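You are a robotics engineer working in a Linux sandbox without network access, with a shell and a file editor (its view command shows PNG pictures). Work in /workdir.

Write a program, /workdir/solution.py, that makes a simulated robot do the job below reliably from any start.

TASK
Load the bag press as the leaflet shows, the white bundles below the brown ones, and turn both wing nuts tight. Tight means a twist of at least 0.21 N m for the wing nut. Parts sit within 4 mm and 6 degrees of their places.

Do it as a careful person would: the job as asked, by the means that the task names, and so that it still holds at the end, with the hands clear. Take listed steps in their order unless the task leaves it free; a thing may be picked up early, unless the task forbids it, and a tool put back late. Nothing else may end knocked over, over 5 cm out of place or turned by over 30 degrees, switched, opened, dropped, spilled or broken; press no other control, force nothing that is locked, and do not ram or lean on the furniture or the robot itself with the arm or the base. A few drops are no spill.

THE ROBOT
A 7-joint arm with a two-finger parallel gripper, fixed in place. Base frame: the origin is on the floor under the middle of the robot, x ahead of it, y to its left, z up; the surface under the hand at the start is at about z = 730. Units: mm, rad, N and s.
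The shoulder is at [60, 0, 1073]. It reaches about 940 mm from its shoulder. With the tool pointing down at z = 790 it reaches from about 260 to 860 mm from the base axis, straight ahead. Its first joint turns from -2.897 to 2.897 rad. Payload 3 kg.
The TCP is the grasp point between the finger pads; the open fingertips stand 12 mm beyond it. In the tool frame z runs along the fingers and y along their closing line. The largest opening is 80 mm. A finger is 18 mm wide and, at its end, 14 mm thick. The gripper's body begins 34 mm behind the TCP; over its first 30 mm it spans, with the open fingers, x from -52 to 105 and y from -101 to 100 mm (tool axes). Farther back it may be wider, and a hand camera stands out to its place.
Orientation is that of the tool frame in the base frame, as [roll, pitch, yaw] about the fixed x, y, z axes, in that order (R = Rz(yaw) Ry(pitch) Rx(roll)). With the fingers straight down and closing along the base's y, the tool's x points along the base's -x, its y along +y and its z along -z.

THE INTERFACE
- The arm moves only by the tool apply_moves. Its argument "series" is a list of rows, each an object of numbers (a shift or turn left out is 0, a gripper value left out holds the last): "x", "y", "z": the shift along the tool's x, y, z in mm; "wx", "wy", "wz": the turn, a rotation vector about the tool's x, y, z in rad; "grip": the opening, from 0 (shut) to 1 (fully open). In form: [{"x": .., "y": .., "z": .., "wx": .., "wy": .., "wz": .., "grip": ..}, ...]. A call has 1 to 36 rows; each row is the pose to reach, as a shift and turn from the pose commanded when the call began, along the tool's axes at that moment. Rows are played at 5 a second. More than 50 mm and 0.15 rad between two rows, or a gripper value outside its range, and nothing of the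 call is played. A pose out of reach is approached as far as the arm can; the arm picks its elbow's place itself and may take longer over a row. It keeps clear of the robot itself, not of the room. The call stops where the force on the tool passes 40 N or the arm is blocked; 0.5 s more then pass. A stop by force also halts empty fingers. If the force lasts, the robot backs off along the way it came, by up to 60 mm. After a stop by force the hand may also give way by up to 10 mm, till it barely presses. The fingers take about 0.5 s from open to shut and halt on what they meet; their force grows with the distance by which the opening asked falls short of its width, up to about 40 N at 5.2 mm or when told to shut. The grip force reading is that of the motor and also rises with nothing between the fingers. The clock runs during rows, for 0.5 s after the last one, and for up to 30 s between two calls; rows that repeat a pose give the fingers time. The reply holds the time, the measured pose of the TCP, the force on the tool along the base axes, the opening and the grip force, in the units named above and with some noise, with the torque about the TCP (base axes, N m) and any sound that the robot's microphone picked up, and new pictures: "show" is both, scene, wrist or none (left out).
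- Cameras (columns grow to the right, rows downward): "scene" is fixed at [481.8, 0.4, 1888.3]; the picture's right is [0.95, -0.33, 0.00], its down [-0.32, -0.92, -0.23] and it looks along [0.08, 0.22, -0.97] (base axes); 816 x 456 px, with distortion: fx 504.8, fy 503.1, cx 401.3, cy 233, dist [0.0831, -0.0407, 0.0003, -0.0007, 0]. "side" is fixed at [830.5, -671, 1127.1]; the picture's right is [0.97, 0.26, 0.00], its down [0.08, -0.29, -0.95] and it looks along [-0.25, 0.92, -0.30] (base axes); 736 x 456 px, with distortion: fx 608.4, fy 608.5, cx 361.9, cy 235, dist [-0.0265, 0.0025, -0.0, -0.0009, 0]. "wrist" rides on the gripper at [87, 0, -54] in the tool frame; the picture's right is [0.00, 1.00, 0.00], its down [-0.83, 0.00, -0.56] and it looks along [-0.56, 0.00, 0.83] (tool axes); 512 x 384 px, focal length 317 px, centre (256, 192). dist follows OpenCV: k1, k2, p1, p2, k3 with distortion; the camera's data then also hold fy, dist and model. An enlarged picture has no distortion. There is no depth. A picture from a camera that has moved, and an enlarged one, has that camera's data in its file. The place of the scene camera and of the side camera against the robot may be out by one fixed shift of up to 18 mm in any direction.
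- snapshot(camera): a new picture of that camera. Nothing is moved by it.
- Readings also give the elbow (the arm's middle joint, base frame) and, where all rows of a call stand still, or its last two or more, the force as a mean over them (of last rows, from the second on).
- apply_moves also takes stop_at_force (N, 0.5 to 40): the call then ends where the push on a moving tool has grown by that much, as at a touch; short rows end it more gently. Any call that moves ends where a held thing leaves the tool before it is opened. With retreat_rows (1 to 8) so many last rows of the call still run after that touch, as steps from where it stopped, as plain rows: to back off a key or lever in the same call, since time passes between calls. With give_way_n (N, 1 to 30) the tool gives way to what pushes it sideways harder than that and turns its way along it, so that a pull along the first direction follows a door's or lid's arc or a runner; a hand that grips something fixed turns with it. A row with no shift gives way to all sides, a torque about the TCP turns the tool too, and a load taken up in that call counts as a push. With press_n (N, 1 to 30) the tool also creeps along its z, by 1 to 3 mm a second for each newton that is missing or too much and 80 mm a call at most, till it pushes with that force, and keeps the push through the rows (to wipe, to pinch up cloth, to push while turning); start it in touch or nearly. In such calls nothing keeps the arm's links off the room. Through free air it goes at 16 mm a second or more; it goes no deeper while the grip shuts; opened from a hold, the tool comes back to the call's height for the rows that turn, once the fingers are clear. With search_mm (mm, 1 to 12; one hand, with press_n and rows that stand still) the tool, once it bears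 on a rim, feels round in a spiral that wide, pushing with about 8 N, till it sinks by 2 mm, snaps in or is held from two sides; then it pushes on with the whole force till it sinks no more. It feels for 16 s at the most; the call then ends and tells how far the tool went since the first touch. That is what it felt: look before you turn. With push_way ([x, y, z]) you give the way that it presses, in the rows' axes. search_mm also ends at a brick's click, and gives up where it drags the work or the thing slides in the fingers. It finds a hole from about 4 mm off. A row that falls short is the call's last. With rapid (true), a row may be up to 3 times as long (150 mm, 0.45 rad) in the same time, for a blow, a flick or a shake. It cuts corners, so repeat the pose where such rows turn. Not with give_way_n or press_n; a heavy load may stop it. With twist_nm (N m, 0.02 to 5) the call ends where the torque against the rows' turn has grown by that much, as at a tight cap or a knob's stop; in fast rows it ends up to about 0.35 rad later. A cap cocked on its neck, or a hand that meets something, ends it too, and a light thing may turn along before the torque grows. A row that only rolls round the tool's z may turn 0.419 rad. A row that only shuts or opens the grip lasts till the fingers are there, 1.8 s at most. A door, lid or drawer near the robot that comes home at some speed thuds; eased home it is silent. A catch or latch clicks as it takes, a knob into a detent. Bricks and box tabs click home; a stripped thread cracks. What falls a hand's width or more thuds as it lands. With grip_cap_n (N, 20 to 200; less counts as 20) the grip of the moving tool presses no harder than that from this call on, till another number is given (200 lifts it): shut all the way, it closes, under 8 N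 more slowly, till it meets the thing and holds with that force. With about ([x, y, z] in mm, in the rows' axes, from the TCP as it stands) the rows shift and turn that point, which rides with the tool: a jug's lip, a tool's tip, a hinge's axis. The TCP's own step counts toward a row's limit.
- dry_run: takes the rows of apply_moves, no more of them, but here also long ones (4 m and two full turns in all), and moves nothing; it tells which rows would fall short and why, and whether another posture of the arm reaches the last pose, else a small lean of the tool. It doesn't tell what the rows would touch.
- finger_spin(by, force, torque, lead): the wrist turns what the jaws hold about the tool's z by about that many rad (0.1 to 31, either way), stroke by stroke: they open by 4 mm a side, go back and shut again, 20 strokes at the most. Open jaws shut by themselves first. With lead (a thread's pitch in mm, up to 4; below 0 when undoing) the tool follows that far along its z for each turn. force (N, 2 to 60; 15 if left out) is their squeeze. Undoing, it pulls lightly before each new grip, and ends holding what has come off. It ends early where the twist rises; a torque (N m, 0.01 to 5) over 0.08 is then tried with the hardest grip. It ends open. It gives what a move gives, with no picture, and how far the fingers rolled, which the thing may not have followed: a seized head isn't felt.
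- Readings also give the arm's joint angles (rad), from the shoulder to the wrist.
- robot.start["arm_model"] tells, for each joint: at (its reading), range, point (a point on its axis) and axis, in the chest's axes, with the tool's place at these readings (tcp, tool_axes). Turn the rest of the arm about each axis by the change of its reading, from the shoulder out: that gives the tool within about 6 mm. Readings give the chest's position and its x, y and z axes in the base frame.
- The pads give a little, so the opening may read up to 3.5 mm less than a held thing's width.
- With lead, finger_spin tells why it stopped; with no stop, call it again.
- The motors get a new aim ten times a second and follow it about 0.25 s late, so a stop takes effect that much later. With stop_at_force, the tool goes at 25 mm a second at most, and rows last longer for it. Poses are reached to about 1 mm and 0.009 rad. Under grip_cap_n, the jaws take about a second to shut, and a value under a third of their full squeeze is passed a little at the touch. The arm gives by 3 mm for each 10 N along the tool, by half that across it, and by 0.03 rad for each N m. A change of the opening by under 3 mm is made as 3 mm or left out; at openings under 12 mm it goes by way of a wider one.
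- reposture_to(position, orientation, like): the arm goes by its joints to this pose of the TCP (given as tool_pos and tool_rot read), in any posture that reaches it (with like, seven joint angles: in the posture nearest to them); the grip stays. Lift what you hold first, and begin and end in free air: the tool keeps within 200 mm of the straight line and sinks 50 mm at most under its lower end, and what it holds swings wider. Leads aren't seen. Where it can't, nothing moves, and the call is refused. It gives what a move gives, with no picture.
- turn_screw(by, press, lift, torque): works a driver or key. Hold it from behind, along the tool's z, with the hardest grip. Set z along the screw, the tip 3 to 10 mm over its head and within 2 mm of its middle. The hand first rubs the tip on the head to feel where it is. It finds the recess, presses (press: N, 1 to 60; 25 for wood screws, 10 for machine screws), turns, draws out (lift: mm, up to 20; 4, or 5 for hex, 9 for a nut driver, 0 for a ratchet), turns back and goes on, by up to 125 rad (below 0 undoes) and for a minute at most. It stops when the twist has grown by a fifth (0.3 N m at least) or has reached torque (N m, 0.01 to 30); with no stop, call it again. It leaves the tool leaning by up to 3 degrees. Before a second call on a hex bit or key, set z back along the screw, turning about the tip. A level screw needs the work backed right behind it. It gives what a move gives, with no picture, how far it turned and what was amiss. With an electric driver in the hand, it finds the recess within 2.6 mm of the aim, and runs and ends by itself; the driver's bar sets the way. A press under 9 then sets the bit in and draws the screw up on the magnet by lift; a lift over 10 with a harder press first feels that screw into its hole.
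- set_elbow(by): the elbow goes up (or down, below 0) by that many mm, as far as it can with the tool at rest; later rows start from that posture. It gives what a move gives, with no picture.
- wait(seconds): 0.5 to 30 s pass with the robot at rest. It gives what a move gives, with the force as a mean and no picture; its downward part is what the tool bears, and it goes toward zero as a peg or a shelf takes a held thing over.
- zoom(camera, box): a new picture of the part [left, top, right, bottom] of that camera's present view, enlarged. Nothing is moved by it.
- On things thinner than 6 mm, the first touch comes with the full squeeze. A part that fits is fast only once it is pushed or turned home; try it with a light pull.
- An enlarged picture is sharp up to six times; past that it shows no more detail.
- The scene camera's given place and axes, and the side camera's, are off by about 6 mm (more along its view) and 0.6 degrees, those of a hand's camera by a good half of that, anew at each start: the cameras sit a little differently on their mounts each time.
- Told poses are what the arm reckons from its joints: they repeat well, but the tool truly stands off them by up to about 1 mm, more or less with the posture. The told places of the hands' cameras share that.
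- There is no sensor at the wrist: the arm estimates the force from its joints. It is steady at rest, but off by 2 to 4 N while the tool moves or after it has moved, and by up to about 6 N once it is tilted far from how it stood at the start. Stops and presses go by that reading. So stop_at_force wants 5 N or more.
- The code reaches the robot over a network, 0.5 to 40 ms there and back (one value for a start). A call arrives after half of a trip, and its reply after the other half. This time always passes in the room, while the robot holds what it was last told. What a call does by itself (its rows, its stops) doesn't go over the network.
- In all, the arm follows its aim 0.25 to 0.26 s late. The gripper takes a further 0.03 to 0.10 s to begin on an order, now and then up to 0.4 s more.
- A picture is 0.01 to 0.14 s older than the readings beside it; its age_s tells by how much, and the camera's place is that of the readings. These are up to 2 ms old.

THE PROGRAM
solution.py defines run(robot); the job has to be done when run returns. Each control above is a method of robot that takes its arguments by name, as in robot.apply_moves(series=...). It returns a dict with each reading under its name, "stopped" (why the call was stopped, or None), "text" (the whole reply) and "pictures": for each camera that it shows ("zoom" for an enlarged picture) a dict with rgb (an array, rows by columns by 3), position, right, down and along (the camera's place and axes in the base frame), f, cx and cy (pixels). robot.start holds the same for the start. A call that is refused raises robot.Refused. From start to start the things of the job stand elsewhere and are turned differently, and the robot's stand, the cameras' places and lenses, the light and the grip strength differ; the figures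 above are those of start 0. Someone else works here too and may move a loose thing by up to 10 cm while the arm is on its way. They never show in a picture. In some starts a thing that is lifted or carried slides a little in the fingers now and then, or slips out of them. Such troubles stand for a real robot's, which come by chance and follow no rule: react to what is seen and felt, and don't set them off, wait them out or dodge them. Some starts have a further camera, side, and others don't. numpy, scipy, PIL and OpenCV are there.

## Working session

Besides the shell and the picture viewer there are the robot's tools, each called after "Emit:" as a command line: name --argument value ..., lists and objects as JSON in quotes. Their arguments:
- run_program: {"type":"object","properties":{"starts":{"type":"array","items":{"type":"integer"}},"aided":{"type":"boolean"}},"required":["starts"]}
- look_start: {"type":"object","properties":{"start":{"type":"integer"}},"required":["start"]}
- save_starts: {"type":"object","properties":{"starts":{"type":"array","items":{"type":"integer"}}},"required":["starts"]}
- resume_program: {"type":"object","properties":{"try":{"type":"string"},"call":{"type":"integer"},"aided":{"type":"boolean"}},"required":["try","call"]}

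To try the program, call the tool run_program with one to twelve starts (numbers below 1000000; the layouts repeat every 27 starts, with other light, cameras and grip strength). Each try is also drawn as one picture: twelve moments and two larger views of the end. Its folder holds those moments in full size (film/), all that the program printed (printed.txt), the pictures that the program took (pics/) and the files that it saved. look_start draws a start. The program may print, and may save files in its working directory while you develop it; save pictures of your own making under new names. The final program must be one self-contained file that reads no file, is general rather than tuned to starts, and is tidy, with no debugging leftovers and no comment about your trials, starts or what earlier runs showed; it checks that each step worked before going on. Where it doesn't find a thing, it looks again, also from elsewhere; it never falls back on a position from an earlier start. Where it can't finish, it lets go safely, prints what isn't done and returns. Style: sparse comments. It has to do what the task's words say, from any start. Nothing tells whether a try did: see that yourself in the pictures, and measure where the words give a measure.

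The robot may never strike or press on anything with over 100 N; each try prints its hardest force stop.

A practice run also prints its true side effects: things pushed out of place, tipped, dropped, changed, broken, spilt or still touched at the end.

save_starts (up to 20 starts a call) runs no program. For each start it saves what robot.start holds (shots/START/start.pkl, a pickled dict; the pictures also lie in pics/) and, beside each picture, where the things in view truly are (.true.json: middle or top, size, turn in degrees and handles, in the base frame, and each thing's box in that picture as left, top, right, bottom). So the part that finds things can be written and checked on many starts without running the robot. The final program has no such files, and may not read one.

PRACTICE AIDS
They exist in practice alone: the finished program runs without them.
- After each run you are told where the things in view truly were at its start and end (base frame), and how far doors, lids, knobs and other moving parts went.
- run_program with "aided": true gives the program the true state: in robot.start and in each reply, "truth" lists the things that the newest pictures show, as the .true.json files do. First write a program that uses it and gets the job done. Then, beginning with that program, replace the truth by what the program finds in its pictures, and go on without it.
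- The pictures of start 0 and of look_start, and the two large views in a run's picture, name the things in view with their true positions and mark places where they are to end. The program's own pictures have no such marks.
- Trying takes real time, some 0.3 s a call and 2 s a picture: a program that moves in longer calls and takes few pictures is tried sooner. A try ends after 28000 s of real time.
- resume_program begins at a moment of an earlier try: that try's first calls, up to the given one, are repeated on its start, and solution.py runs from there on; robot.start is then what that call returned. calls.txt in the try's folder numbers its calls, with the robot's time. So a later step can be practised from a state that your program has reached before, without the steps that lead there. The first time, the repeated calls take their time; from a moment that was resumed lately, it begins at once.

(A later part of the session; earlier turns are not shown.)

```bash
cd /workdir; cat src/a_core.py src/b_arm.py src/c_view.py src/d_models.py
```

```text
"""Loads the bag press and tightens its two wing nuts. Units: mm, rad, N."""
import heapq
import math
from contextlib import suppress
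from dataclasses import dataclass
from functools import cache, partial
from itertools import cycle, islice, product, takewhile
from math import pi, radians

import cv2
import numpy as np
from scipy.optimize import least_squares
from scipy.spatial.transform import Rotation

UP = np.array([0.0, 0.0, 1.0])


class Trouble(Exception):
    """A step didn't work."""


class Missing(Trouble):
    """A full search found nothing."""


# ---------------------------------------------------------------- geometry

def rotation(vector):
    return cv2.Rodrigues(np.asarray(vector, float))[0]


def turn_between(a, b):
    """The turn from orientation a to b, as a vector in base axes."""
    return Rotation.from_matrix(b @ a.T).as_rotvec()


def yawed(angle):
    return rotation([0, 0, angle])


def way(angle):
    return np.array([math.cos(angle), math.sin(angle), 0.0])


def heading(v):
    return math.atan2(v[1], v[0])


def wrap(angle, period=2 * pi):
    return (angle + period / 2) % period - period / 2


def length(v):
    return float(np.linalg.norm(v))


def at_height(p, z):
    return np.array([p[0], p[1], z])


def hand_at(angle, pitch=0.0):
    """Fingers down, the tool's x at this heading; a positive pitch raises the camera."""
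    return yawed(angle) @ np.diag([1.0, -1.0, -1.0]) @ rotation([0, pitch, 0])


@dataclass
class Pose:
    p: np.ndarray
    R: np.ndarray

    def __matmul__(self, other):
        return Pose(self.p + self.R @ other.p, self.R @ other.R)

    def inverse(self):
        return Pose(-self.R.T @ self.p, self.R.T)

    def place(self, points):
        return np.asarray(points, float) @ self.R.T + self.p

    def local(self, points):
        return (np.asarray(points, float) - self.p) @ self.R

    def shifted(self, by):
        return Pose(self.p + by, self.R)

    def lifted_to(self, z):
        return Pose(at_height(self.p, z), self.R)

    def nudged(self, step):
        """Shifted and turned along its own axes."""
        return self @ Pose(np.asarray(step[:3], float), rotation(step[3:]))

    def toward(self, other, part):
        return Pose(self.p + part * (other.p - self.p), rotation(part * turn_between(self.R, other.R)) @ self.R)

    def apart(self, other):
        return length(other.p - self.p), length(turn_between(self.R, other.R))

    def steps_to(self, other, step):
        off, askew = self.apart(other)
        n = max(1, math.ceil(off / step), math.ceil(askew / 0.13))
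        return [self.toward(other, i / n) for i in range(1, n + 1)]

    @property
    def yaw(self):
        return heading(self.R[:, 0])


def frame(x=0.0, y=0.0, z=0.0, yaw=0.0):
    return Pose(np.array([x, y, z], float), yawed(yaw))


# ---------------------------------------------------------------- the arm

LIMB_RADIUS = 52.0


def tool_pose(reading):
    return Pose(np.array(reading["tool_pos"], float), Rotation.from_euler("xyz", reading["tool_rot"]).as_matrix())


class Chain:
    """The arm's kinematics, with the elbow kept upright."""

    def __init__(self, start):
        model = start["arm_model"]
        chest = Pose(np.array(start["chest position"], float), np.array(start["chest axes"], float).T)
        self.zero = np.array(model["at"])
        self.low, self.high = np.array(model["range"]).T
        self.points = chest.place(model["point"])
        self.axes = np.array(model["axis"]) @ chest.R.T
        self.axes /= np.linalg.norm(self.axes, axis=1, keepdims=True)
        self.tool = Pose(chest.place(model["tcp"]), chest.R @ np.array(model["tool_axes"]).T)
        self.shoulder, elbow, wrist = self.points[[0, 3, 5]]
        self.span = length(elbow - self.shoulder) + length(wrist - elbow)
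        self.wrist = self.tool.local(wrist)

    def azimuth(self, p):
        return heading(p - self.shoulder)

    def radius(self, p):
        return length((p - self.shoulder)[:2])

    def polar(self, azimuth, radius, z):
        return at_height(self.shoulder + radius * way(azimuth), z)

    def forward(self, q):
        R, t = np.eye(3), np.zeros(3)
        points, axes = np.empty((7, 3)), np.empty((7, 3))
        for i, angle in enumerate(q - self.zero):
            points[i], axes[i] = R @ self.points[i] + t, R @ self.axes[i]
            R = R @ rotation(self.axes[i] * angle)
            t = points[i] - R @ self.points[i]
        return Pose(t, R) @ self.tool, points, axes

    def limbs(self, q):
        """The middles of balls of LIMB_RADIUS that make up the wrist and the forearm."""
        _, points, axes = self.forward(q)
        offsets = np.array([(0, -15), (0, 35), (0, 80), (-70, 70), (-140, 45), (-210, 0)])
        return np.vstack([points[5] + offsets @ axes[4:6], (points[5] + points[6]) / 2])

    def roll_of(self, pose):
        """Roughly the last joint's angle at this pose."""
        z = pose.R[:, 2]
        upright = rotation(np.cross(z, -UP) * math.acos(min(1, -z[2])) / max(length(z[:2]), 1e-9)) @ pose.R
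        middle = (self.low[6] + self.high[6]) / 2
        return middle + wrap(pi - heading(upright[:, 0]) + self.azimuth(pose.p) - middle)

    def slack(self, pose):
        """How much farther the arm could stretch."""
        shoulder = pose.local(self.shoulder)
        return self.span - math.hypot(length(shoulder[:2]) - length(self.wrist[:2]), shoulder[2] - self.wrist[2])

    def solve(self, pose, margin=0.1):
        """Joint angles for the pose, or None where a joint would be nearer than margin to its stop."""
        if self.slack(pose) < 0:
            return None
        q = np.array([self.azimuth(pose.p), 0.6, 0, 1.6, 0, 0.9, self.roll_of(pose)])
        free = [0, 1, 3, 4, 5, 6]
        for _ in range(40):
            tool, points, axes = self.forward(q)
            error = np.r_[(pose.p - tool.p) / 300, turn_between(tool.R, pose.R)]
            if length(error) < 2e-3:
                inside = np.all(q > self.low + margin) and np.all(q < self.high - margin)
                return q if inside and abs(q[4]) < 1.4 else None
            J = np.c_[np.cross(axes, tool.p - points) / 300, axes][free].T
            step = np.linalg.solve(J.T @ J + 1e-3 * np.eye(6), J.T @ error)
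            q[free] += step * min(1, 0.5 / length(step))
            q[3] = max(q[3], 0.4)
        return None


class Arm:
    def __init__(self, robot):
        self.robot = robot
        self.chain = Chain(robot.start)
        self.note(robot.start)
        self.aim = self.pose

    def note(self, reply):
        self.reply = reply
        self.pose = tool_pose(reply)
        self.joints = np.array(reply["joint angles"])
        self.opening = reply["opening"]
        return reply

    def rows(self, poses):
        names = ("x", "y", "z", "wx", "wy", "wz")
        steps = [np.r_[pose.p - self.aim.p, turn_between(self.aim.R, pose.R)].reshape(2, 3) @ self.aim.R
                 for pose in poses]
        return [dict(zip(names, step.ravel().tolist())) for step in steps]

    def play(self, poses, opening=None, **options):
        """Goes through the poses; tells whether it came to the last one."""
        for first in range(0, len(poses), 18):
            part = poses[first:first + 18]
            rows = self.rows(part)
            if opening is not None:
                rows[0]["grip"] = opening / 80
            self.note(self.robot.apply_moves(series=rows, **options))
            off, askew = self.pose.apart(part[-1])
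            if self.reply["stopped"] or off > 6 or askew > 0.06:
                self.aim = self.pose
                return False
            self.aim = part[-1] if options else part[-1].toward(self.pose, 0.4)
        return True

    def line(self, goal, step=40, **options):
        return self.play(self.aim.steps_to(goal, step) + [goal], **options)

    def move(self, goal, **options):
        if not self.line(goal, **options):
            raise Trouble(self.reply["stopped"] or "the arm fell short")

    def settle(self, goal):
        """Works off what is left of the way after a move."""
        self.move(goal)
        for _ in range(4):
            off, askew = self.pose.apart(goal)
            if off < 0.5 and askew < 0.004:
                return
            self.aim = self.pose.toward(self.aim, 0.3)
            self.play([goal] * 2)

    def lower(self, z, force, gentle=10):
        """Goes straight down to z, slowly for the last mm; tells whether it got there without a touch."""
        goal = self.aim.lifted_to(z)
        near = goal.lifted_to(min(z + gentle, self.aim.p[2]))
        poses = self.aim.steps_to(near, 20) + near.steps_to(goal, 2) + [goal]
        reached = self.play(poses, stop_at_force=force)
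        self.aim = goal.lifted_to(self.aim.p[2])
        return reached

    def ease_off(self):
        """Takes the load off the hand after a touch from above."""
        self.play([self.aim.lifted_to(self.pose.p[2] + 0.5)] * 2)

    def roll(self, angle, sink, step, **options):
        """Turns about the tool's z and sinks along it; tells whether nothing stopped it."""
        n = math.ceil(abs(angle) / step)
        rows = [{"wz": angle * i / n, "z": sink * i / n} for i in range(1, n + 1)]
        self.note(self.robot.apply_moves(series=rows, **options))
        as_planned = not self.reply["stopped"] and "press_n" not in options
        self.aim = self.aim.nudged([0, 0, sink, 0, 0, angle]) if as_planned else self.pose
        return not self.reply["stopped"]

    def grip(self, opening, **options):
        self.note(self.robot.apply_moves(series=[{"grip": opening / 80}] * 2, **options))
        return self.opening

    def travel(self, path, opening=None):
        """Follows a long path, and brings the elbow back upright where it drifts."""
        n = math.ceil((len(path) + 1) / math.ceil((len(path) + 1) / 14))
        path = path + path[-1:]
        for first in range(0, len(path), n):
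            part = path[first:first + n]
            self.play(part, opening)
            if self.reply["stopped"]:
                raise Trouble(self.reply["stopped"])
            joints = self.chain.solve(part[-1], 0.02)
            if joints is not None and np.abs(joints - self.joints).max() > (0.3 if first + n < len(path) else 0.12):
                self.reposture(part[-1], joints)
        off, askew = self.pose.apart(path[-1])
        if off > 6 or askew > 0.06:
            raise Trouble("the arm fell short")

    def reposture(self, pose, joints):
        angles = Rotation.from_matrix(pose.R).as_euler("xyz")
        try:
            self.note(self.robot.reposture_to(position=pose.p.tolist(), orientation=angles.tolist(),
                                              like=joints.tolist()))
        except self.robot.Refused:
            return
        self.aim = self.pose

    def sweep(self, start, goal):
        """Poses on an arc round the shoulder, rolling the way that the last joint allows."""
        chain = self.chain
        ends = []
        for pose in (start, goal):
            azimuth, roll = chain.azimuth(pose.p), chain.roll_of(pose)
            lean = turn_between(hand_at(pi - roll), yawed(-azimuth) @ pose.R)
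            ends.append(np.r_[azimuth, chain.radius(pose.p), pose.p[2], roll, lean])

        def pose_at(s):
            azimuth, radius, z, roll, *lean = ends[0] + s * (ends[1] - ends[0])
            return Pose(chain.polar(azimuth, radius, z), yawed(azimuth) @ rotation(lean) @ hand_at(pi - roll))

        probes = [pose_at(s) for s in np.linspace(0, 1, 13)]
        gaps = np.array([a.apart(b) for a, b in zip(probes, probes[1:])])
        n = max(1, math.ceil(12 * (gaps / [42, 0.135]).max()))
        return [pose_at(i / n) for i in range(1, n + 1)]


# ---------------------------------------------------------------- pictures

def camera_pose(picture):
    axes = np.c_[picture["right"], picture["down"], picture["along"]]
    return Pose(np.array(picture["position"], float), Rotation.from_matrix(axes).as_matrix())


def sample(image, pixels):
    return cv2.remap(image, np.asarray(pixels, np.float32), None, cv2.INTER_LINEAR, borderMode=cv2.BORDER_REPLICATE)


def ramp(x, zero, one):
    return np.clip((x - zero) / (one - zero), 0, 1)


def edge_strength(change):
    """The size of a change of colour, with hue counting more than brightness."""
    return np.linalg.norm(3 * change - 2 * change.mean(-1, keepdims=True), axis=-1)


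class View:
    """A picture and its camera. Its tones are log(red/green), log(blue/green) and log(green)."""

    def __init__(self, picture):
        self.rgb = cv2.GaussianBlur(np.asarray(picture["rgb"], np.float32), (0, 0), 0.7)
        red, green, blue = cv2.split(np.log(self.rgb + 4))
        self.tones = cv2.merge([red - green, blue - green, green])
        self.pose = self.told = camera_pose(picture)
        self.focal = np.array([picture["f"], picture.get("fy", picture["f"])])
        self.middle = np.array([picture["cx"], picture["cy"]]) - 0.5
        self.radial = picture["dist"][:2] if "dist" in picture else (0, 0)
        self.size = np.array(self.rgb.shape[1::-1])
        self.blind = np.zeros(self.rgb.shape[:2], np.uint8)
        smooth = cv2.blur(self.rgb, (1, 5))
        self.noise = 2 * np.percentile(edge_strength(smooth[::4, 2::4] - smooth[::4, :-2:4]), 40)

    def project(self, points):
        local = self.pose.local(points)
        flat = np.clip(local[..., :2] / np.maximum(local[..., 2:], 1), -1.2, 1.2)
        r2 = (flat ** 2).sum(-1, keepdims=True)
        return flat * (1 + self.radial[0] * r2 + self.radial[1] * r2 ** 2) * self.focal + self.middle

    def holds(self, pixels, border=0):
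        return np.all((pixels >= border) & (pixels <= self.size - 1 - border), axis=-1)

    def pixels_per_mm(self, point):
        return self.focal[0] / self.pose.local(point)[2]

    def table_tone(self):
        """The table is the greenest large thing in view."""
        tones = self.tones[::3, ::3].reshape(-1, 3)
        return np.median(tones[tones[:, 0] < np.percentile(tones[:, 0], 12) + 0.06], axis=0)

    def on_level(self, pixel, z):
        ray = self.pose.R @ np.r_[(pixel - self.middle) / self.focal, 1]
        return self.pose.p + ray * (z - self.pose.p[2]) / ray[2]

    def from_above(self, point, half, grain):
        """Part of the picture, as the camera would take it if it looked straight down."""
        n = round(half / grain)
        x, y = np.meshgrid(*[np.arange(-n, n + 1) * grain] * 2)
        eye = (self.pose.p - point) / grain
        return View({"rgb": sample(self.rgb, self.project(point + np.dstack([x, -y, 0 * x]))),
                     "position": self.pose.p, "right": (1, 0, 0), "down": (0, -1, 0), "along": -UP,
                     "f": eye[2], "cx": n + eye[0] + 0.5, "cy": n - eye[1] + 0.5})

    def edges_near(self, pixels, normals, reach):
        """For each pixel, the offset along its normal to the likeliest edge, and how clear that is."""
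        steps = np.arange(-math.ceil(reach) - 2, math.ceil(reach) + 3)
        grid = pixels[:, None] + steps[:, None] * normals[:, None]
        along = normals[:, None, ::-1] * [1, -1]
        profile = sum(sample(self.rgb, grid + t * along) for t in (-1.5, 0, 1.5)) / 3
        slope = edge_strength(profile[:, 2:] - profile[:, :-2])
        before, here, after = slope[:, :-2], slope[:, 1:-1], slope[:, 2:]
        offsets = steps[2:-2] + np.clip(0.5 * (after - before) / np.maximum(2 * here - before - after, 1e-6), -1, 1)
        peak = np.maximum(here - self.noise, 0) * ((here >= before) & (here > after))
        clear = peak / (peak + 15)
        best = np.arange(len(pixels)), np.argmax(clear * np.exp(-(offsets / reach) ** 2), axis=1)
        return offsets[best], clear[best]


class Camera:
    """Its told pose is corrected by base, in the base frame, and by mount, in its own."""

    def __init__(self, robot, name):
        self.robot, self.name = robot, name
        self.base = self.mount = frame()

    def corrected(self, view):
        view.pose = self.base @ view.told @ self.mount
        return view

    def snapshot(self):
        return self.corrected(View(self.robot.snapshot(camera=self.name)["pictures"][self.name]))


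class HandCamera(Camera):
    def __init__(self, arm):
        super().__init__(arm.robot, "wrist")
        self.arm = arm
        self.lens = View(arm.robot.start["pictures"]["wrist"])
        self.eye = arm.pose.inverse() @ self.lens.told

    def pose_at(self, tool):
        return tool @ self.eye @ self.mount

    def snapshot(self):
        """The fingers leave two blind spots."""
        view = super().snapshot()
        for finger in np.split(self.arm.pose.place(fingers(self.arm.opening)), 2):
            cv2.fillConvexPoly(view.blind, cv2.convexHull(np.int32(view.project(finger))), 1)
        view.blind = cv2.dilate(view.blind, np.ones((9, 9)))
        return view

    def zoom(self, point, radius):
        lens = self.lens
        lens.pose = self.pose_at(self.arm.pose)
        half = lens.size * np.clip(radius * lens.pixels_per_mm(point) / lens.size[1], 1 / 12, 1 / 2)
        middle = np.clip(lens.project(point), half, lens.size - half)
        box = np.r_[middle - half, middle + half].round().astype(int).tolist()
        return self.corrected(View(self.robot.zoom(camera=self.name, box=box)["pictures"]["zoom"]))


def drawn(view, outline, pose):
    """An outline's points, with their pixels and their normals in the picture."""
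    points, tangents = outline(pose.local(view.pose.p))
    pixels = view.project(pose.place(points))
    ahead = view.project(pose.place(points + 0.1 * tangents)) - pixels
    return points, pixels, ahead[:, ::-1] * [1, -1] / (np.linalg.norm(ahead, axis=1, keepdims=True) + 1e-9)


def search_edges(view, outline, guesses, reach, grain):
    """Slides each guess over the picture, up to reach mm and level; gives (score, pose) pairs, the best first."""
    scale = min(1.0, 1 / (grain * view.pixels_per_mm(guesses[0].p)))
    small = cv2.resize(view.rgb, None, fx=scale, fy=scale, interpolation=cv2.INTER_AREA)
    gx, gy = (cv2.Sobel(small, cv2.CV_32F, *d, scale=0.25) for d in ((1, 0), (0, 1)))
    slopes = [edge_strength(gx * math.cos(a) + gy * math.sin(a)) for a in np.arange(12) * pi / 12]
    n = math.ceil(reach * scale * view.pixels_per_mm(guesses[0].p))
    maps = np.array([np.pad(cv2.GaussianBlur(np.maximum(here - across, 0) / (here + 12), (0, 0), 0.8), 2 * n + 1)
                     for here, across in zip(slopes, slopes[6:] + slopes[:6])])
    windows = np.lib.stride_tricks.sliding_window_view(maps, (2 * n + 1, 2 * n + 1), axis=(1, 2))
    found = []
    for guess in guesses:
        _, pixels, normals = drawn(view, outline, guess)
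        bins = np.round(np.arctan2(normals[:, 1], normals[:, 0]) * 12 / pi).astype(int) % 12
        corners = np.round((pixels + 0.5) * scale - 0.5).astype(int) + n + 1
        u, v = np.clip(corners, 0, np.array(windows.shape[2:0:-1]) - 1).T
        _, score, _, shift = cv2.minMaxLoc(windows[bins, v, u].mean(0))
        pixel = view.project(guess.p) + (np.array(shift) - n) / scale
        found.append((score, Pose(view.on_level(pixel, guess.p[2]), guess.R)))
    return sorted(found, key=lambda pair: -pair[0])


def fit_edges(views, outline, pose_of, spread, reaches):
    """Fits an outline to the edges in the views.

    pose_of(x, view) poses it for the unknowns x, which start at 0 and are known to about spread.
    reaches are the search widths in mm, round by round. Gives x and the share of the outline that lies on an edge.
    """
    spread = np.asarray(spread, float)
    x = np.zeros(len(spread))
    share = 0.0
    for reach in reaches:
        rows = []
        for view in views:
            pose = pose_of(x, view)
            points, pixels, normals = drawn(view, outline, pose)
            seen = view.holds(pixels, 4)
            if seen.sum() < 8:
                continue
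            points, pixels, normals = points[seen], pixels[seen], normals[seen]
            wide = max(1.5, reach * view.pixels_per_mm(pose.p))
            offsets, clear = view.edges_near(pixels, normals, wide)
            slopes = [((view.project(pose_of(x + 1e-3 * step, view).place(points)) - pixels) * normals).sum(1) / 1e-3
                      for step in np.diag(spread)]
            rows.append(np.c_[np.transpose(slopes), offsets, clear, np.full(len(points), wide)])
        if not rows:
            return x, 0.0
        rows = np.vstack(rows)
        J, (offsets, clear, wide) = rows[:, :-3], rows[:, -3:].T
        step = np.zeros(len(x))
        for tolerance in (0.6, 0.4, 0.3, 0.3):
            weights = clear / (1 + ((offsets - J @ step) / (tolerance * wide)) ** 2) ** 2 / (1 + 0.3 * wide) ** 2
            step = np.linalg.solve((J.T * weights) @ J + np.eye(len(x)), (J.T * weights) @ offsets - x / spread)
        x = x + step * spread
        share = float(np.mean(ramp(clear, 0.1, 0.4) * np.exp(-((offsets - J @ step) / (0.7 * wide)) ** 2)))
    return x, share


def fit_pose(views, outline, guess, spread, reaches):
    """Refines a pose; spread holds how far it may be off along and about its own axes."""
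    free = np.flatnonzero(spread)

    def pose_of(x, _=None):
        step = np.zeros(6)
        step[free] = x
        return guess.nudged(step)

    x, share = fit_edges(views, outline, pose_of, np.asarray(spread)[free], reaches)
    return pose_of(x), share


# ---------------------------------------------------------------- the parts
# Each has its origin under its middle. An outline gives the points and tangents of the edges that an eye sees.

TABLE = 730.0
STUD_X = 108.0
STUD_HEIGHT = 142.0
RIB_HEIGHT = 8.0
SIZES = {
    "bed": (270, 90, 14), "white bundle": (160, 54, 16), "brown bundle": (160, 54, 16), "board": (256, 56, 10),
    "beam": (256, 56, 22), "rest": (200, 60, 8), "washer": (30, 30, 4), "nut": (18, 50, 26),
    "stud": (10, 10, STUD_HEIGHT), "metal": (44, 44, 20), "snag": (12, 10, 12),
}
ORDER = ("white bundle", "board", "white bundle", "board", "brown bundle", "board", "brown bundle", "beam")
WING = np.array([(7, 2.7), (12.3, 2.7), (24, 11.8), (24.8, 14.5), (24.8, 22), (23.6, 24.8), (21, 26), (17.5, 26),
                 (15, 24.3), (7, 11)])
WING_NORMALS = np.array([(b - a)[::-1] * [1, -1] / length(b - a) for a, b in zip(WING, WING[1:])])
HUB_RADIUS, HUB_HEIGHT, BORE_RADIUS = 9.0, 12.3, 5.2


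def segment(a, b, gap=5.0):
    a, b = np.array(a, float), np.array(b, float)
    n = max(1, round(length(b - a) / gap))
    return a + np.outer((np.arange(n) + 0.5) / n, b - a), np.tile((b - a) / length(b - a), (n, 1))


def circle(middle, radius, n, facing=0.0, half=pi):
    angles = facing + half * ((np.arange(n) + 0.5) * 2 / n - 1)
    cos, sin = np.cos(angles), np.sin(angles)
    return middle + radius * np.c_[cos, sin, np.zeros(n)], np.c_[-sin, cos, np.zeros(n)]


def flanks(middle, radius, bottom, top, eye, gap):
    """The two lines that bound an upright cylinder."""
    toward = eye - middle
    angle = math.acos(min(1, radius / max(length(toward[:2]), 1e-6)))
    feet = [middle + radius * way(heading(toward) + side * angle) for side in (-1, 1)]
    return [segment(at_height(foot, bottom), at_height(foot, top), gap) for foot in feet]


def joined(pieces):
    return np.vstack([piece[0] for piece in pieces]), np.vstack([piece[1] for piece in pieces])


def slab_outline(kind, eye):
    half = np.array(SIZES[kind]) / 2
    top = 2 * half[2]
    if eye[2] < half[2]:
        points, tangents = slab_outline(kind, at_height(eye, top - eye[2]))
        return points * [1, 1, -1] + top * UP, tangents
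    pieces = []
    for axis, side in product((0, 1), (-1, 1)):
        face_shows = side * eye[axis] > half[axis]
        ends = np.zeros((2, 3))
        ends[:, axis] = side * half[axis]
        ends[:, 1 - axis] = np.array([-1, 1]) * (half[1 - axis] - 3)
        ends[:, 2] = 0 if face_shows and kind != "board" else top
        pieces.append(segment(*ends, gap=8))
    if kind in ("board", "beam"):
        pieces += [circle(np.array([x, 0, top]), 6.2, 20) for x in (-STUD_X, STUD_X)]
    if "bundle" in kind:
        pieces += [segment((x, -24, top), (x, 24, top), 4) for x in (-15, 15)]
    return joined(pieces)


def stud_outline(eye):
    """With the origin in the middle of the tip."""
    tip = np.zeros(3)
    return joined([circle(tip, 4, 24), circle(-1.5 * UP, 5, 16, heading(eye), 1.8), *flanks(tip, 5, -7, -1.5, eye, 1)])


def washer_outline(eye):
    return joined([circle(4 * UP, 15, 48), circle(4 * UP, 5.5, 24), circle(0 * UP, 15, 14, heading(eye), 1.2)])


def tilt_of(thing):
    return math.acos(np.clip(thing.pose.R[2, 2], -1, 1))


def inside_nut(points):
    x, y, z = np.moveaxis(np.abs(points) * [1, 1, 0] + points * UP, -1, 0)
    r = np.hypot(x, y)
    hub = (r < HUB_RADIUS - 0.2) & (r > BORE_RADIUS + 0.2) & (z > 0.2) & (z < HUB_HEIGHT - 0.2)
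    depth = np.stack([y, z], -1) @ WING_NORMALS.T - (WING[:-1] * WING_NORMALS).sum(1)
    return hub | ((x < 1.5) & (y > 7) & (depth.max(-1) < -0.3))


@cache
def nut_skin():
    hub = [circle(z * UP, HUB_RADIUS, 36)[0] for z in np.linspace(0, HUB_HEIGHT, 6)]
    rim = np.vstack([segment((1.6, *a), (1.6, *b), 1)[0] for a, b in zip(WING, WING[1:])])
    return np.vstack(hub + [rim * [face, side, 1] for face, side in product((-1, 1), repeat=2)])


def nut_outline(eye):
    pieces = flanks(np.zeros(3), HUB_RADIUS, 0.5, HUB_HEIGHT - 0.5, eye, 1.5)
    for z, faces_eye in ((0, eye[2] < 0), (HUB_HEIGHT, eye[2] > HUB_HEIGHT)):
        pieces.append(circle(z * UP, HUB_RADIUS, 32))
        if faces_eye:
            pieces.append(circle(z * UP, BORE_RADIUS, 20))
    for side, face in product((-1, 1), (-1, 1)):
        for a, b, normal in zip(WING, WING[1:], WING_NORMALS):
            rim_shows = normal @ ((side * eye[1], eye[2]) - a) > 0
            if rim_shows != (face * eye[0] > 2):
                pieces.append(segment((1.6 * face, side * a[0], a[1]), (1.6 * face, side * b[0], b[1]), 1.6))
    points, tangents = joined(pieces)
    rays = eye - points
    rays /= np.linalg.norm(rays, axis=1, keepdims=True)
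    seen = ~inside_nut(points[:, None] + np.arange(0, 30, 1.5)[:, None] * rays[:, None]).any(1)
    return points[seen], tangents[seen]
```

```bash
cd /workdir; cat src/e_find.py src/f_room.py
```

```text
# ---------------------------------------------------------------- finding things by colour and size

COLOURS = {"table": (0, 0), "grey": (0.22, 0.04), "wood": (0.36, -0.24), "red": (0.95, -0.14)}
COLOUR_OF = {"bed": "grey", "white bundle": "grey", "brown bundle": "wood", "board": "wood", "rest": "wood",
             "beam": "red"}


@dataclass(eq=False)
class Thing:
    kind: str
    pose: Pose
    score: float = 1.0


def colours_of(tones):
    """The nearest of the colours, for tones taken against the table's."""
    nearest = np.argmin([np.linalg.norm(tones[..., :2] - tone, axis=-1) for tone in COLOURS.values()], axis=0)
    return {name: nearest == i for i, name in enumerate(COLOURS)}


class Plan:
    """A view redrawn from straight above at one level, as maps of where each colour is."""

    def __init__(self, view, middle, half, level, grain):
        self.middle, self.grain, self.n = at_height(middle, level), grain, round(half / grain)
        steps = np.arange(-self.n, self.n + 1) * grain
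        x, y = np.meshgrid(steps, steps)
        self.points = self.middle + np.dstack([x, y, np.zeros_like(x)])
        pixels = view.project(self.points)
        self.tones = sample(view.tones, pixels) - view.table_tone()
        self.seen = view.holds(pixels) & (sample(view.blind, pixels) == 0)
        self.maps = {name: np.float32(mask & self.seen) for name, mask in colours_of(self.tones).items()}

    def depth(self, mask):
        """How far each point lies within the mask."""
        return np.minimum(cv2.distanceTransform(np.uint8(mask), cv2.DIST_L2, 5), 2 * self.n) * self.grain

    def broad(self, mask, radius):
        """The parts of the mask that a disc of this radius fits into."""
        return self.depth(self.depth(mask) < radius) < radius + 4

    def best(self, score, angles, count, spacing):
        """The best places for a pattern. score(mean) rates it; mean(colour, x0, x1, y0, y1) averages over a box."""
        size = (2 * self.n + 1,) * 2
        top, top_angle = np.full(size, -np.inf, np.float32), np.zeros(size, np.float32)
        for angle in angles:
            turn = cv2.getRotationMatrix2D((self.n, self.n), math.degrees(angle), 1)
            turned = {}

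            def mean(colour, x0, x1, y0, y1):
                if colour not in turned:
                    turned[colour] = cv2.warpAffine(self.maps[colour], turn, size)
                box = [2 * round((d / self.grain - 1) / 2) + 1 for d in (x1 - x0, y1 - y0)]
                shift = np.array([[1, 0, -(x0 + x1) / 2 / self.grain], [0, 1, -(y0 + y1) / 2 / self.grain]])
                return cv2.warpAffine(cv2.blur(turned[colour], box), shift, size)

            rated = cv2.warpAffine(score(mean), turn, size, flags=cv2.INTER_LINEAR | cv2.WARP_INVERSE_MAP)
            top_angle[rated > top] = angle
            top = np.maximum(top, rated)
        found = []
        for _ in range(count):
            _, value, _, (u, v) = cv2.minMaxLoc(top)
            found.append((value, Pose(self.points[v, u], yawed(float(top_angle[v, u])))))
            cv2.circle(top, (u, v), round(spacing / self.grain), -1.0, -1)
        return found


def find_slabs(view, kind, middle, half, grain, count, base=TABLE):
    x, y, height = np.array(SIZES[kind]) * [0.5, 0.5, 1]
    colour = COLOUR_OF[kind]
    plan = Plan(view, middle, half, base + height, grain)
    if kind == "bed":
        plan.maps[colour] *= ramp(plan.tones[..., 2], 0.3, 0)
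    plan.maps["goes on"] = np.maximum(plan.maps[colour], ~plan.seen)
    if kind == "white bundle":
        # At the table's edge it runs on into the pale floor.
        plan.maps[colour] *= ramp(plan.tones[..., 2], -0.6, -0.3)
        floor = plan.broad(plan.maps[colour] > 0.5, 38)
        plan.maps[colour][floor] *= 0.65
        plan.maps["goes on"][floor] = 0
    ends = [(x + 2, x + 12, -y, y), (-x - 12, -x - 2, -y, y)]
    sides = [(-x, x, y + 2, y + 12), (-x, x, -y - 12, -y - 2)]

    def score(mean):
        around = sum(mean("table", *box) for box in ends + sides) / 4
        return mean(colour, -x, x, -y, y) - np.maximum(*(mean("goes on", *box) for box in ends)) - 0.5 * (1 - around)

    found = plan.best(score, np.radians(np.arange(0, 180, 3)), count, 45)
    return [Thing(kind, pose.lifted_to(base), value) for value, pose in found if value > 0.45]


def find_leaflet(view, middle):
    """Its pose has the origin in the middle of its foot, and y pointing behind it."""
    def score(mean):
        beside = mean("table", 230, 260, 0, 30) + mean("table", -260, -230, 0, 30)
        return np.minimum(1 - mean("table", -205, 205, 0, 20), mean("table", -205, 205, -20, 0)) \
            + 0.25 * beside - mean("table", -200, 200, 20, 150) - 0.5

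    plan = Plan(view, middle, 900, TABLE, 4)
    _, rough = plan.best(score, heading(middle) + np.radians(np.arange(-162, -17, 6)), 1, 0)[0]
    value, pose = Plan(view, rough.p, 340, TABLE, 2).best(score, rough.yaw + np.radians(np.arange(-5, 5.5)), 1, 0)[0]
    return [Thing("leaflet", pose, value)] if value > 0.55 else []


def over(thing, points, margin):
    local = np.abs(thing.pose.local(points))
    return (local[..., 0] < SIZES[thing.kind][0] / 2 + margin) & (local[..., 1] < SIZES[thing.kind][1] / 2 + margin)


def find_metal(view, middle, half, grain, known, base=TABLE):
    """Small grey things: washers and nuts."""
    plan = Plan(view, middle, half, base + 14, grain)
    grey = np.uint8(plan.maps["grey"] * (plan.tones[..., 1] > -0.045))
    ground = plan.points + (plan.points - view.pose.p) * 14 / (view.pose.p[2] - base - 14)
    for thing, points in product(known, (plan.points, ground)):
        if COLOUR_OF.get(thing.kind) == "grey":
            grey[over(thing, points, 6)] = 0
        if thing.kind == "leaflet":
            x, y, _ = np.moveaxis(thing.pose.local(points), -1, 0)
            grey[(y > -8) & (np.abs(x) < 220 + 0.3 * y)] = 0
    if view.pixels_per_mm(plan.middle) > 0.65:
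        # From close by, a part on the table's edge can be told from the grey floor beyond it.
        grey[plan.broad(grey, 22)] = 0
    grey = cv2.morphologyEx(grey, cv2.MORPH_OPEN, np.ones((round(5.5 / grain),) * 2))
    _, labels, stats, _ = cv2.connectedComponentsWithStats(grey)
    cut_off = np.unique(labels[plan.depth(np.pad(plan.seen[1:-1, 1:-1], 1)) < 8])
    grey[(stats[labels, 2:4].max(-1) * grain > 120) | np.isin(labels, cut_off)] = 0
    rated = cv2.GaussianBlur(np.float32(grey), (0, 0), 12 / grain)
    found = []
    while True:
        _, value, _, (u, v) = cv2.minMaxLoc(rated)
        if value < 0.17:
            return found
        if value < 0.75:
            found.append(Thing("metal", frame(*plan.points[v, u, :2], base), value))
        cv2.circle(rated, (u, v), round(32 / grain), 0.0, -1)


def fit_slab(view, kind, guess):
    spread = [4, 4, 0.5, 0, 0, 0.03]
    return fit_pose([view], lambda eye: slab_outline(kind, eye), guess, spread, [5, 3.5, 2.5, 1.5, 1.2])


def refit_slab(view, kind, guess):
    """The same, with a wider search where the first fit is poor."""
    first = fit_slab(view, kind, guess)
    if first[1] > 0.6:
        return first
    guesses = [guess @ frame(yaw=radians(turn)) for turn in range(-12, 13, 2)]
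    second = fit_slab(view, kind, search_edges(view, lambda eye: slab_outline(kind, eye), guesses, 16, 1.5)[0][1])
    return max(first, second, key=lambda pair: pair[1])


def find_all_slabs(view, middle, half, grain, wanted, likely, least):
    """Up to the wanted number of each kind, no two in one place, with the least share of their edges showing."""
    wanted, rated, things = dict(wanted), [], []
    for kind in filter(wanted.get, wanted):
        for slab in filter(likely, find_slabs(view, kind, middle, half, grain, wanted[kind] + 4)):
            pose, share = refit_slab(view, kind, slab.pose)
            if share > least:
                rated.append((slab.score + share, Thing(kind, pose.lifted_to(TABLE), share)))
    for _, thing in sorted(rated, key=lambda pair: -pair[0]):
        if wanted[thing.kind] and not any(over(other, thing.pose.p, 10) for other in things):
            wanted[thing.kind] -= 1
            things.append(thing)
    return things


def has_colour(view, kind, pose, table_tone):
    """Whether the face of a slab that is turned to the camera has its colour."""
    x, y, z = SIZES[kind]
    face = product(np.linspace(-0.45, 0.45, 10) * x, (-0.3 * y, 0.3 * y), [z * (pose.local(view.pose.p)[2] > z / 2)])
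    tones = sample(view.tones, view.project(pose.place(list(face)))[None]) - table_tone
    return colours_of(tones)[COLOUR_OF[kind]].mean() > 0.7


def ways_to_fall(kind, stack):
    """A slab may lean with an end or a side raised, or lie on other things or on a stack this high."""
    lies = [(pitch, 0, 0) for pitch in (6, 13, 21, 30, 42, 55)] + [(0, roll, 0) for roll in (20, 45, 70, 90)]
    lies += [(0, 0, 0), (0, 0, 16), (0, 0, stack), (0, 0, STUD_HEIGHT), (15, 0, stack), (30, 0, stack)]
    for pitch, roll, lift in lies:
        for yaw in range(0, 360 if pitch or roll else 180, 4):
            R = Rotation.from_euler("ZYX", [yaw, pitch, roll], degrees=True).as_matrix()
            yield Pose((lift - (skin_of(kind, 300) @ R.T)[:, 2].min()) * UP, R)


def fit_fallen(views, kind, guess):
    outline, spread = partial(slab_outline, kind), [8, 8, 10, 0.2, 0.12, 0.06]
    return Thing(kind, *fit_pose(views, outline, guess, spread, [9, 7, 5, 4, 3, 2, 1.5, 1.2]))


def find_fallen(views, kind, point, stack, table_tone):
    """Slabs of this kind near the point, however they lie; the best fits first."""
    lies, found, guesses = list(ways_to_fall(kind, stack)), [], []
    for view, step in product(views, product((-100, 0, 100), (-100, 0, 100), [0])):
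        above = view.from_above(point + step + 25 * UP, 240, 2)
        found += search_edges(above, partial(slab_outline, kind), [lie.shifted(point + step) for lie in lies], 55, 2)
    for _, pose in sorted(found, key=lambda pair: -pair[0]):
        alike = sum(length(pose.p - other.p) < 30 and abs(pose.R[:, 0] @ other.R[:, 0]) > 0.985 for other in guesses)
        if alike < 3 and any(has_colour(view, kind, pose, table_tone) for view in views):
            guesses.append(pose)
            if len(guesses) == 120:
                break
    slabs = [fit_fallen(views, kind, guess) for guess in guesses]
    return sorted((slab for slab in slabs if any(has_colour(view, kind, slab.pose, table_tone) for view in views)),
                  key=lambda slab: -slab.score)


def best_fit(view, outline, guesses, reach, grain, spread, tries):
    """Searches for a small part and refines the likeliest poses; gives the best one and its share of edges."""
    found = search_edges(view, outline, guesses, reach, grain)[:tries]
    reaches = grain * np.array([3, 2.5, 2, 1.5, 1, 0.8, 0.8])
    return max((fit_pose([view], outline, pose, spread, reaches) for _, pose in found), key=lambda pair: pair[1])


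def fit_stud(view, point, reach):
    guesses = [frame(*point + np.array([i, j, 0]) * reach * 2 / 3) for i, j in product((0, -1, 1), repeat=2)]
    return best_fit(view, stud_outline, guesses, reach / 3, 0.25, [1, 1, 0, 0, 0, 0], 4)


def fit_washer(view, point, reach, levels):
    guesses = [Pose(at_height(point, z), np.eye(3)) for z in levels]
    return best_fit(view, washer_outline, guesses, reach, 0.6, [2, 2, 0.5, 0.01, 0.01, 0], len(levels))


def fit_nut(view, point, reach, base):
    """Tries the nut lying, rolled onto a wing, leaning on both wings and standing."""
    guesses = []
    for tilt, roll, step in ((88, 0, 10), (88, 22, 15), (88, -22, 15), (117, 0, 15), (0, 0, 10)):
        for yaw in range(0, 360 if tilt else 180, step):
            R = Rotation.from_euler("ZYZ", [yaw, tilt, roll], degrees=True).as_matrix()
            guesses.append(Pose(at_height(point, base + (10 if tilt else 13)) - 13 * R[:, 2], R))
    return best_fit(view, nut_outline, guesses, reach, 0.8, [4, 4, 4, 0.15, 0.15, 0.15], 6)


def greyness(view, thing, table_tone):
    """The share of a washer or a nut's hub that has the colour of metal."""
    ring, _ = circle(4 * UP, 10, 24) if thing.kind == "washer" else circle(6 * UP, 7, 24)
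    tones = sample(view.tones, view.project(thing.pose.place(ring))[None]) - table_tone
    return colours_of(tones)["grey"].mean()


def underside(thing):
    """The height of its lowest point."""
    points = {"washer": circle(0 * UP, 15, 16)[0], "nut": nut_skin()}.get(thing.kind, skin_of(thing.kind, 300))
    return thing.pose.place(points)[:, 2].min()


# ---------------------------------------------------------------- room for the hand

def skin(low, high, gap):
    """Points on the faces of a box."""
    points = np.array(list(product(*(np.linspace(a, b, math.ceil((b - a) / gap) + 1) for a, b in zip(low, high)))))
    return points[((points == low) | (points == high)).any(1)]


def skin_of(kind, gap=12):
    x, y, z = SIZES[kind]
    return skin((-x / 2, -y / 2, 0), (x / 2, y / 2, z), gap)


BODY = np.vstack([skin((-52, -101, -110), (52, 101, -34), 11), skin((52, -50, -90), (105, 50, -42), 11),
                  skin((105, -50, -90), (117, 50, -60), 12), skin((-50, -50, -260), (50, 50, -110), 13)])
FINGER = np.vstack([skin((-9, 0, -11), (9, 14, 12), 5), skin((-10, 0, -34), (10, 26, -11), 7)])
LEAFLET_LEAN = radians(27)


def fingers(opening):
    one = FINGER + [0, opening / 2, 0]
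    return np.vstack([one, one * [1, -1, 1]])


def tip_depth(pitch):
    """How far the fingertips stand under the TCP."""
    return 12 * math.cos(pitch) + 9 * abs(math.sin(pitch))


def box_of(thing):
    """The middle and the half sizes."""
    if thing.kind == "leaflet":
        return thing.pose.nudged([0, -6, 0, -LEAFLET_LEAN, 0, 0]) @ frame(0, 80, 150), np.array([222, 80, 160])
    half = np.array(SIZES[thing.kind]) / 2
    return thing.pose @ frame(z=half[2]), half


def middle_of(thing):
    return box_of(thing)[0].p


def gaps_to(points, thing):
    middle, half = box_of(thing)
    beyond = np.abs(middle.local(points)) - half
    return np.linalg.norm(np.maximum(beyond, 0), axis=-1) + np.minimum(beyond.max(-1), 0)


def clearance(points, things):
    return min((gaps_to(points, thing).min() for thing in things), default=math.inf)


def overlap(slab, others):
    """Whether a slab would have to pass through any of the others."""
    x, y, z = np.array(SIZES[slab.kind]) / 2
    return clearance(slab.pose.place(skin((8 - x, 8 - y, z), (x - 8, y - 8, z), 10)), others) < 0


class Room:
    """What is known of the table. The parts of the press are posed in the frame of its bed."""

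    def __init__(self):
        self.things = []
        self.bed = None
        self.parts = [Thing("bed", frame()), Thing("stud", frame(-STUD_X)), Thing("stud", frame(STUD_X))]
        self.area = self.airspace = None

    def of(self, *kinds):
        return [thing for thing in self.things if thing.kind in kinds]

    def press(self):
        return [Thing(part.kind, self.bed @ part.pose) for part in self.parts] if self.bed else []

    def obstacles(self, but=None):
        sure = [thing for thing in self.things if thing.kind != "metal" or thing.score > 0.22]
        return [thing for thing in sure if thing is not but] + self.press()

    def layers(self):
        return sum(part.kind in ORDER for part in self.parts)

    def top(self):
        """The height of the stack over the table."""
        return sum(SIZES[part.kind][2] for part in self.parts if part.kind in COLOUR_OF)

    def stud(self, end):
        return self.bed.place([end * STUD_X, 0, STUD_HEIGHT])

    def seat(self, end):
        """Where the stud leaves the stack."""
        return self.bed.place([end * STUD_X, 0, self.top()])

    def forget(self, thing):
        self.things = [other for other in self.things if other is not thing]

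    def add(self, thing):
        """It takes the place of what was thought to lie there."""
        def replaced(old):
            if old.kind == "leaflet" or (old.kind in COLOUR_OF) != (thing.kind in COLOUR_OF):
                return False
            if thing.kind in COLOUR_OF:
                return over(thing, old.pose.p, 5) or overlap(thing, [old])
            return length((middle_of(old) - middle_of(thing))[:2]) < 24

        self.things = [old for old in self.things if not replaced(old)] + [thing]

    def spare(self, tool, opening, but=None):
        """The room that the hand has left at this pose, beyond a margin."""
        body, tips = tool.place(BODY), tool.place(fingers(opening)) + UP
        if tips[:, 2].min() < TABLE:
            return -math.inf
        return min(clearance(tips, self.obstacles(but)) - 1.5,
                   clearance(body, self.obstacles()) - 5, body[:, 2].min() - TABLE - 4)

    def hidden(self, point, eye):
        """Whether the press stands between the two."""
        ray = (eye - point) / length(eye - point)
        return clearance(point + np.outer(np.arange(0, min(400, length(eye - point)), 5), ray), self.press()) < 1

    def floors(self, point):
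        """The heights at which a small thing may lie here."""
        floors = [TABLE]
        for thing in self.of(*COLOUR_OF) + self.press():
            if thing.kind in COLOUR_OF and over(thing, point, 3):
                floors.append(thing.pose.p[2] + SIZES[thing.kind][2])
                if thing.kind == "rest":
                    floors.append(floors[-1] + RIB_HEIGHT)
        return floors

    def mark_area(self, plan, base):
        """The table is free between the things on it, and beyond them as far as it is seen to be bare.

        The air is free over that area, and from there to the robot's base.
        """
        slabs = self.of(*COLOUR_OF) + self.press()[:1]
        corners = np.vstack([slab.pose.place(skin_of(slab.kind, 300)) for slab in slabs]
                            + [leaflet.pose.place([(-200, 0, 0), (200, 0, 0)]) for leaflet in self.of("leaflet")])
        hull = np.zeros(plan.seen.shape, np.uint8)
        cv2.fillConvexPoly(hull, cv2.convexHull(np.int32((corners - plan.points[0, 0])[:, :2] / plan.grain)), 1)
        beyond = plan.depth(1 - hull)
        bare = (cv2.blur(plan.maps["table"], (11, 11)) > 0.4) | (beyond < 45)
        area = np.uint8(hull | (beyond < 130) & (plan.depth(bare) > 80))
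        outline = max(cv2.findContours(area, cv2.RETR_EXTERNAL, cv2.CHAIN_APPROX_SIMPLE)[0], key=cv2.contourArea)
        self.area = np.float32(outline[:, 0] * plan.grain + plan.points[0, 0, :2])
        self.airspace = cv2.convexHull(np.float32([*self.area, base[:2]]))

    def inside(self, point):
        """How far the point lies within that area."""
        return cv2.pointPolygonTest(self.area, (float(point[0]), float(point[1])), True)

    def off_the_walls(self, pose):
        """The pose, drawn toward the press till it is known to be in the open."""
        while cv2.pointPolygonTest(self.airspace, pose.p[:2].tolist(), True) < -30:
            pose = pose.shifted(10 * way(heading(self.bed.p - pose.p)))
        return pose
```

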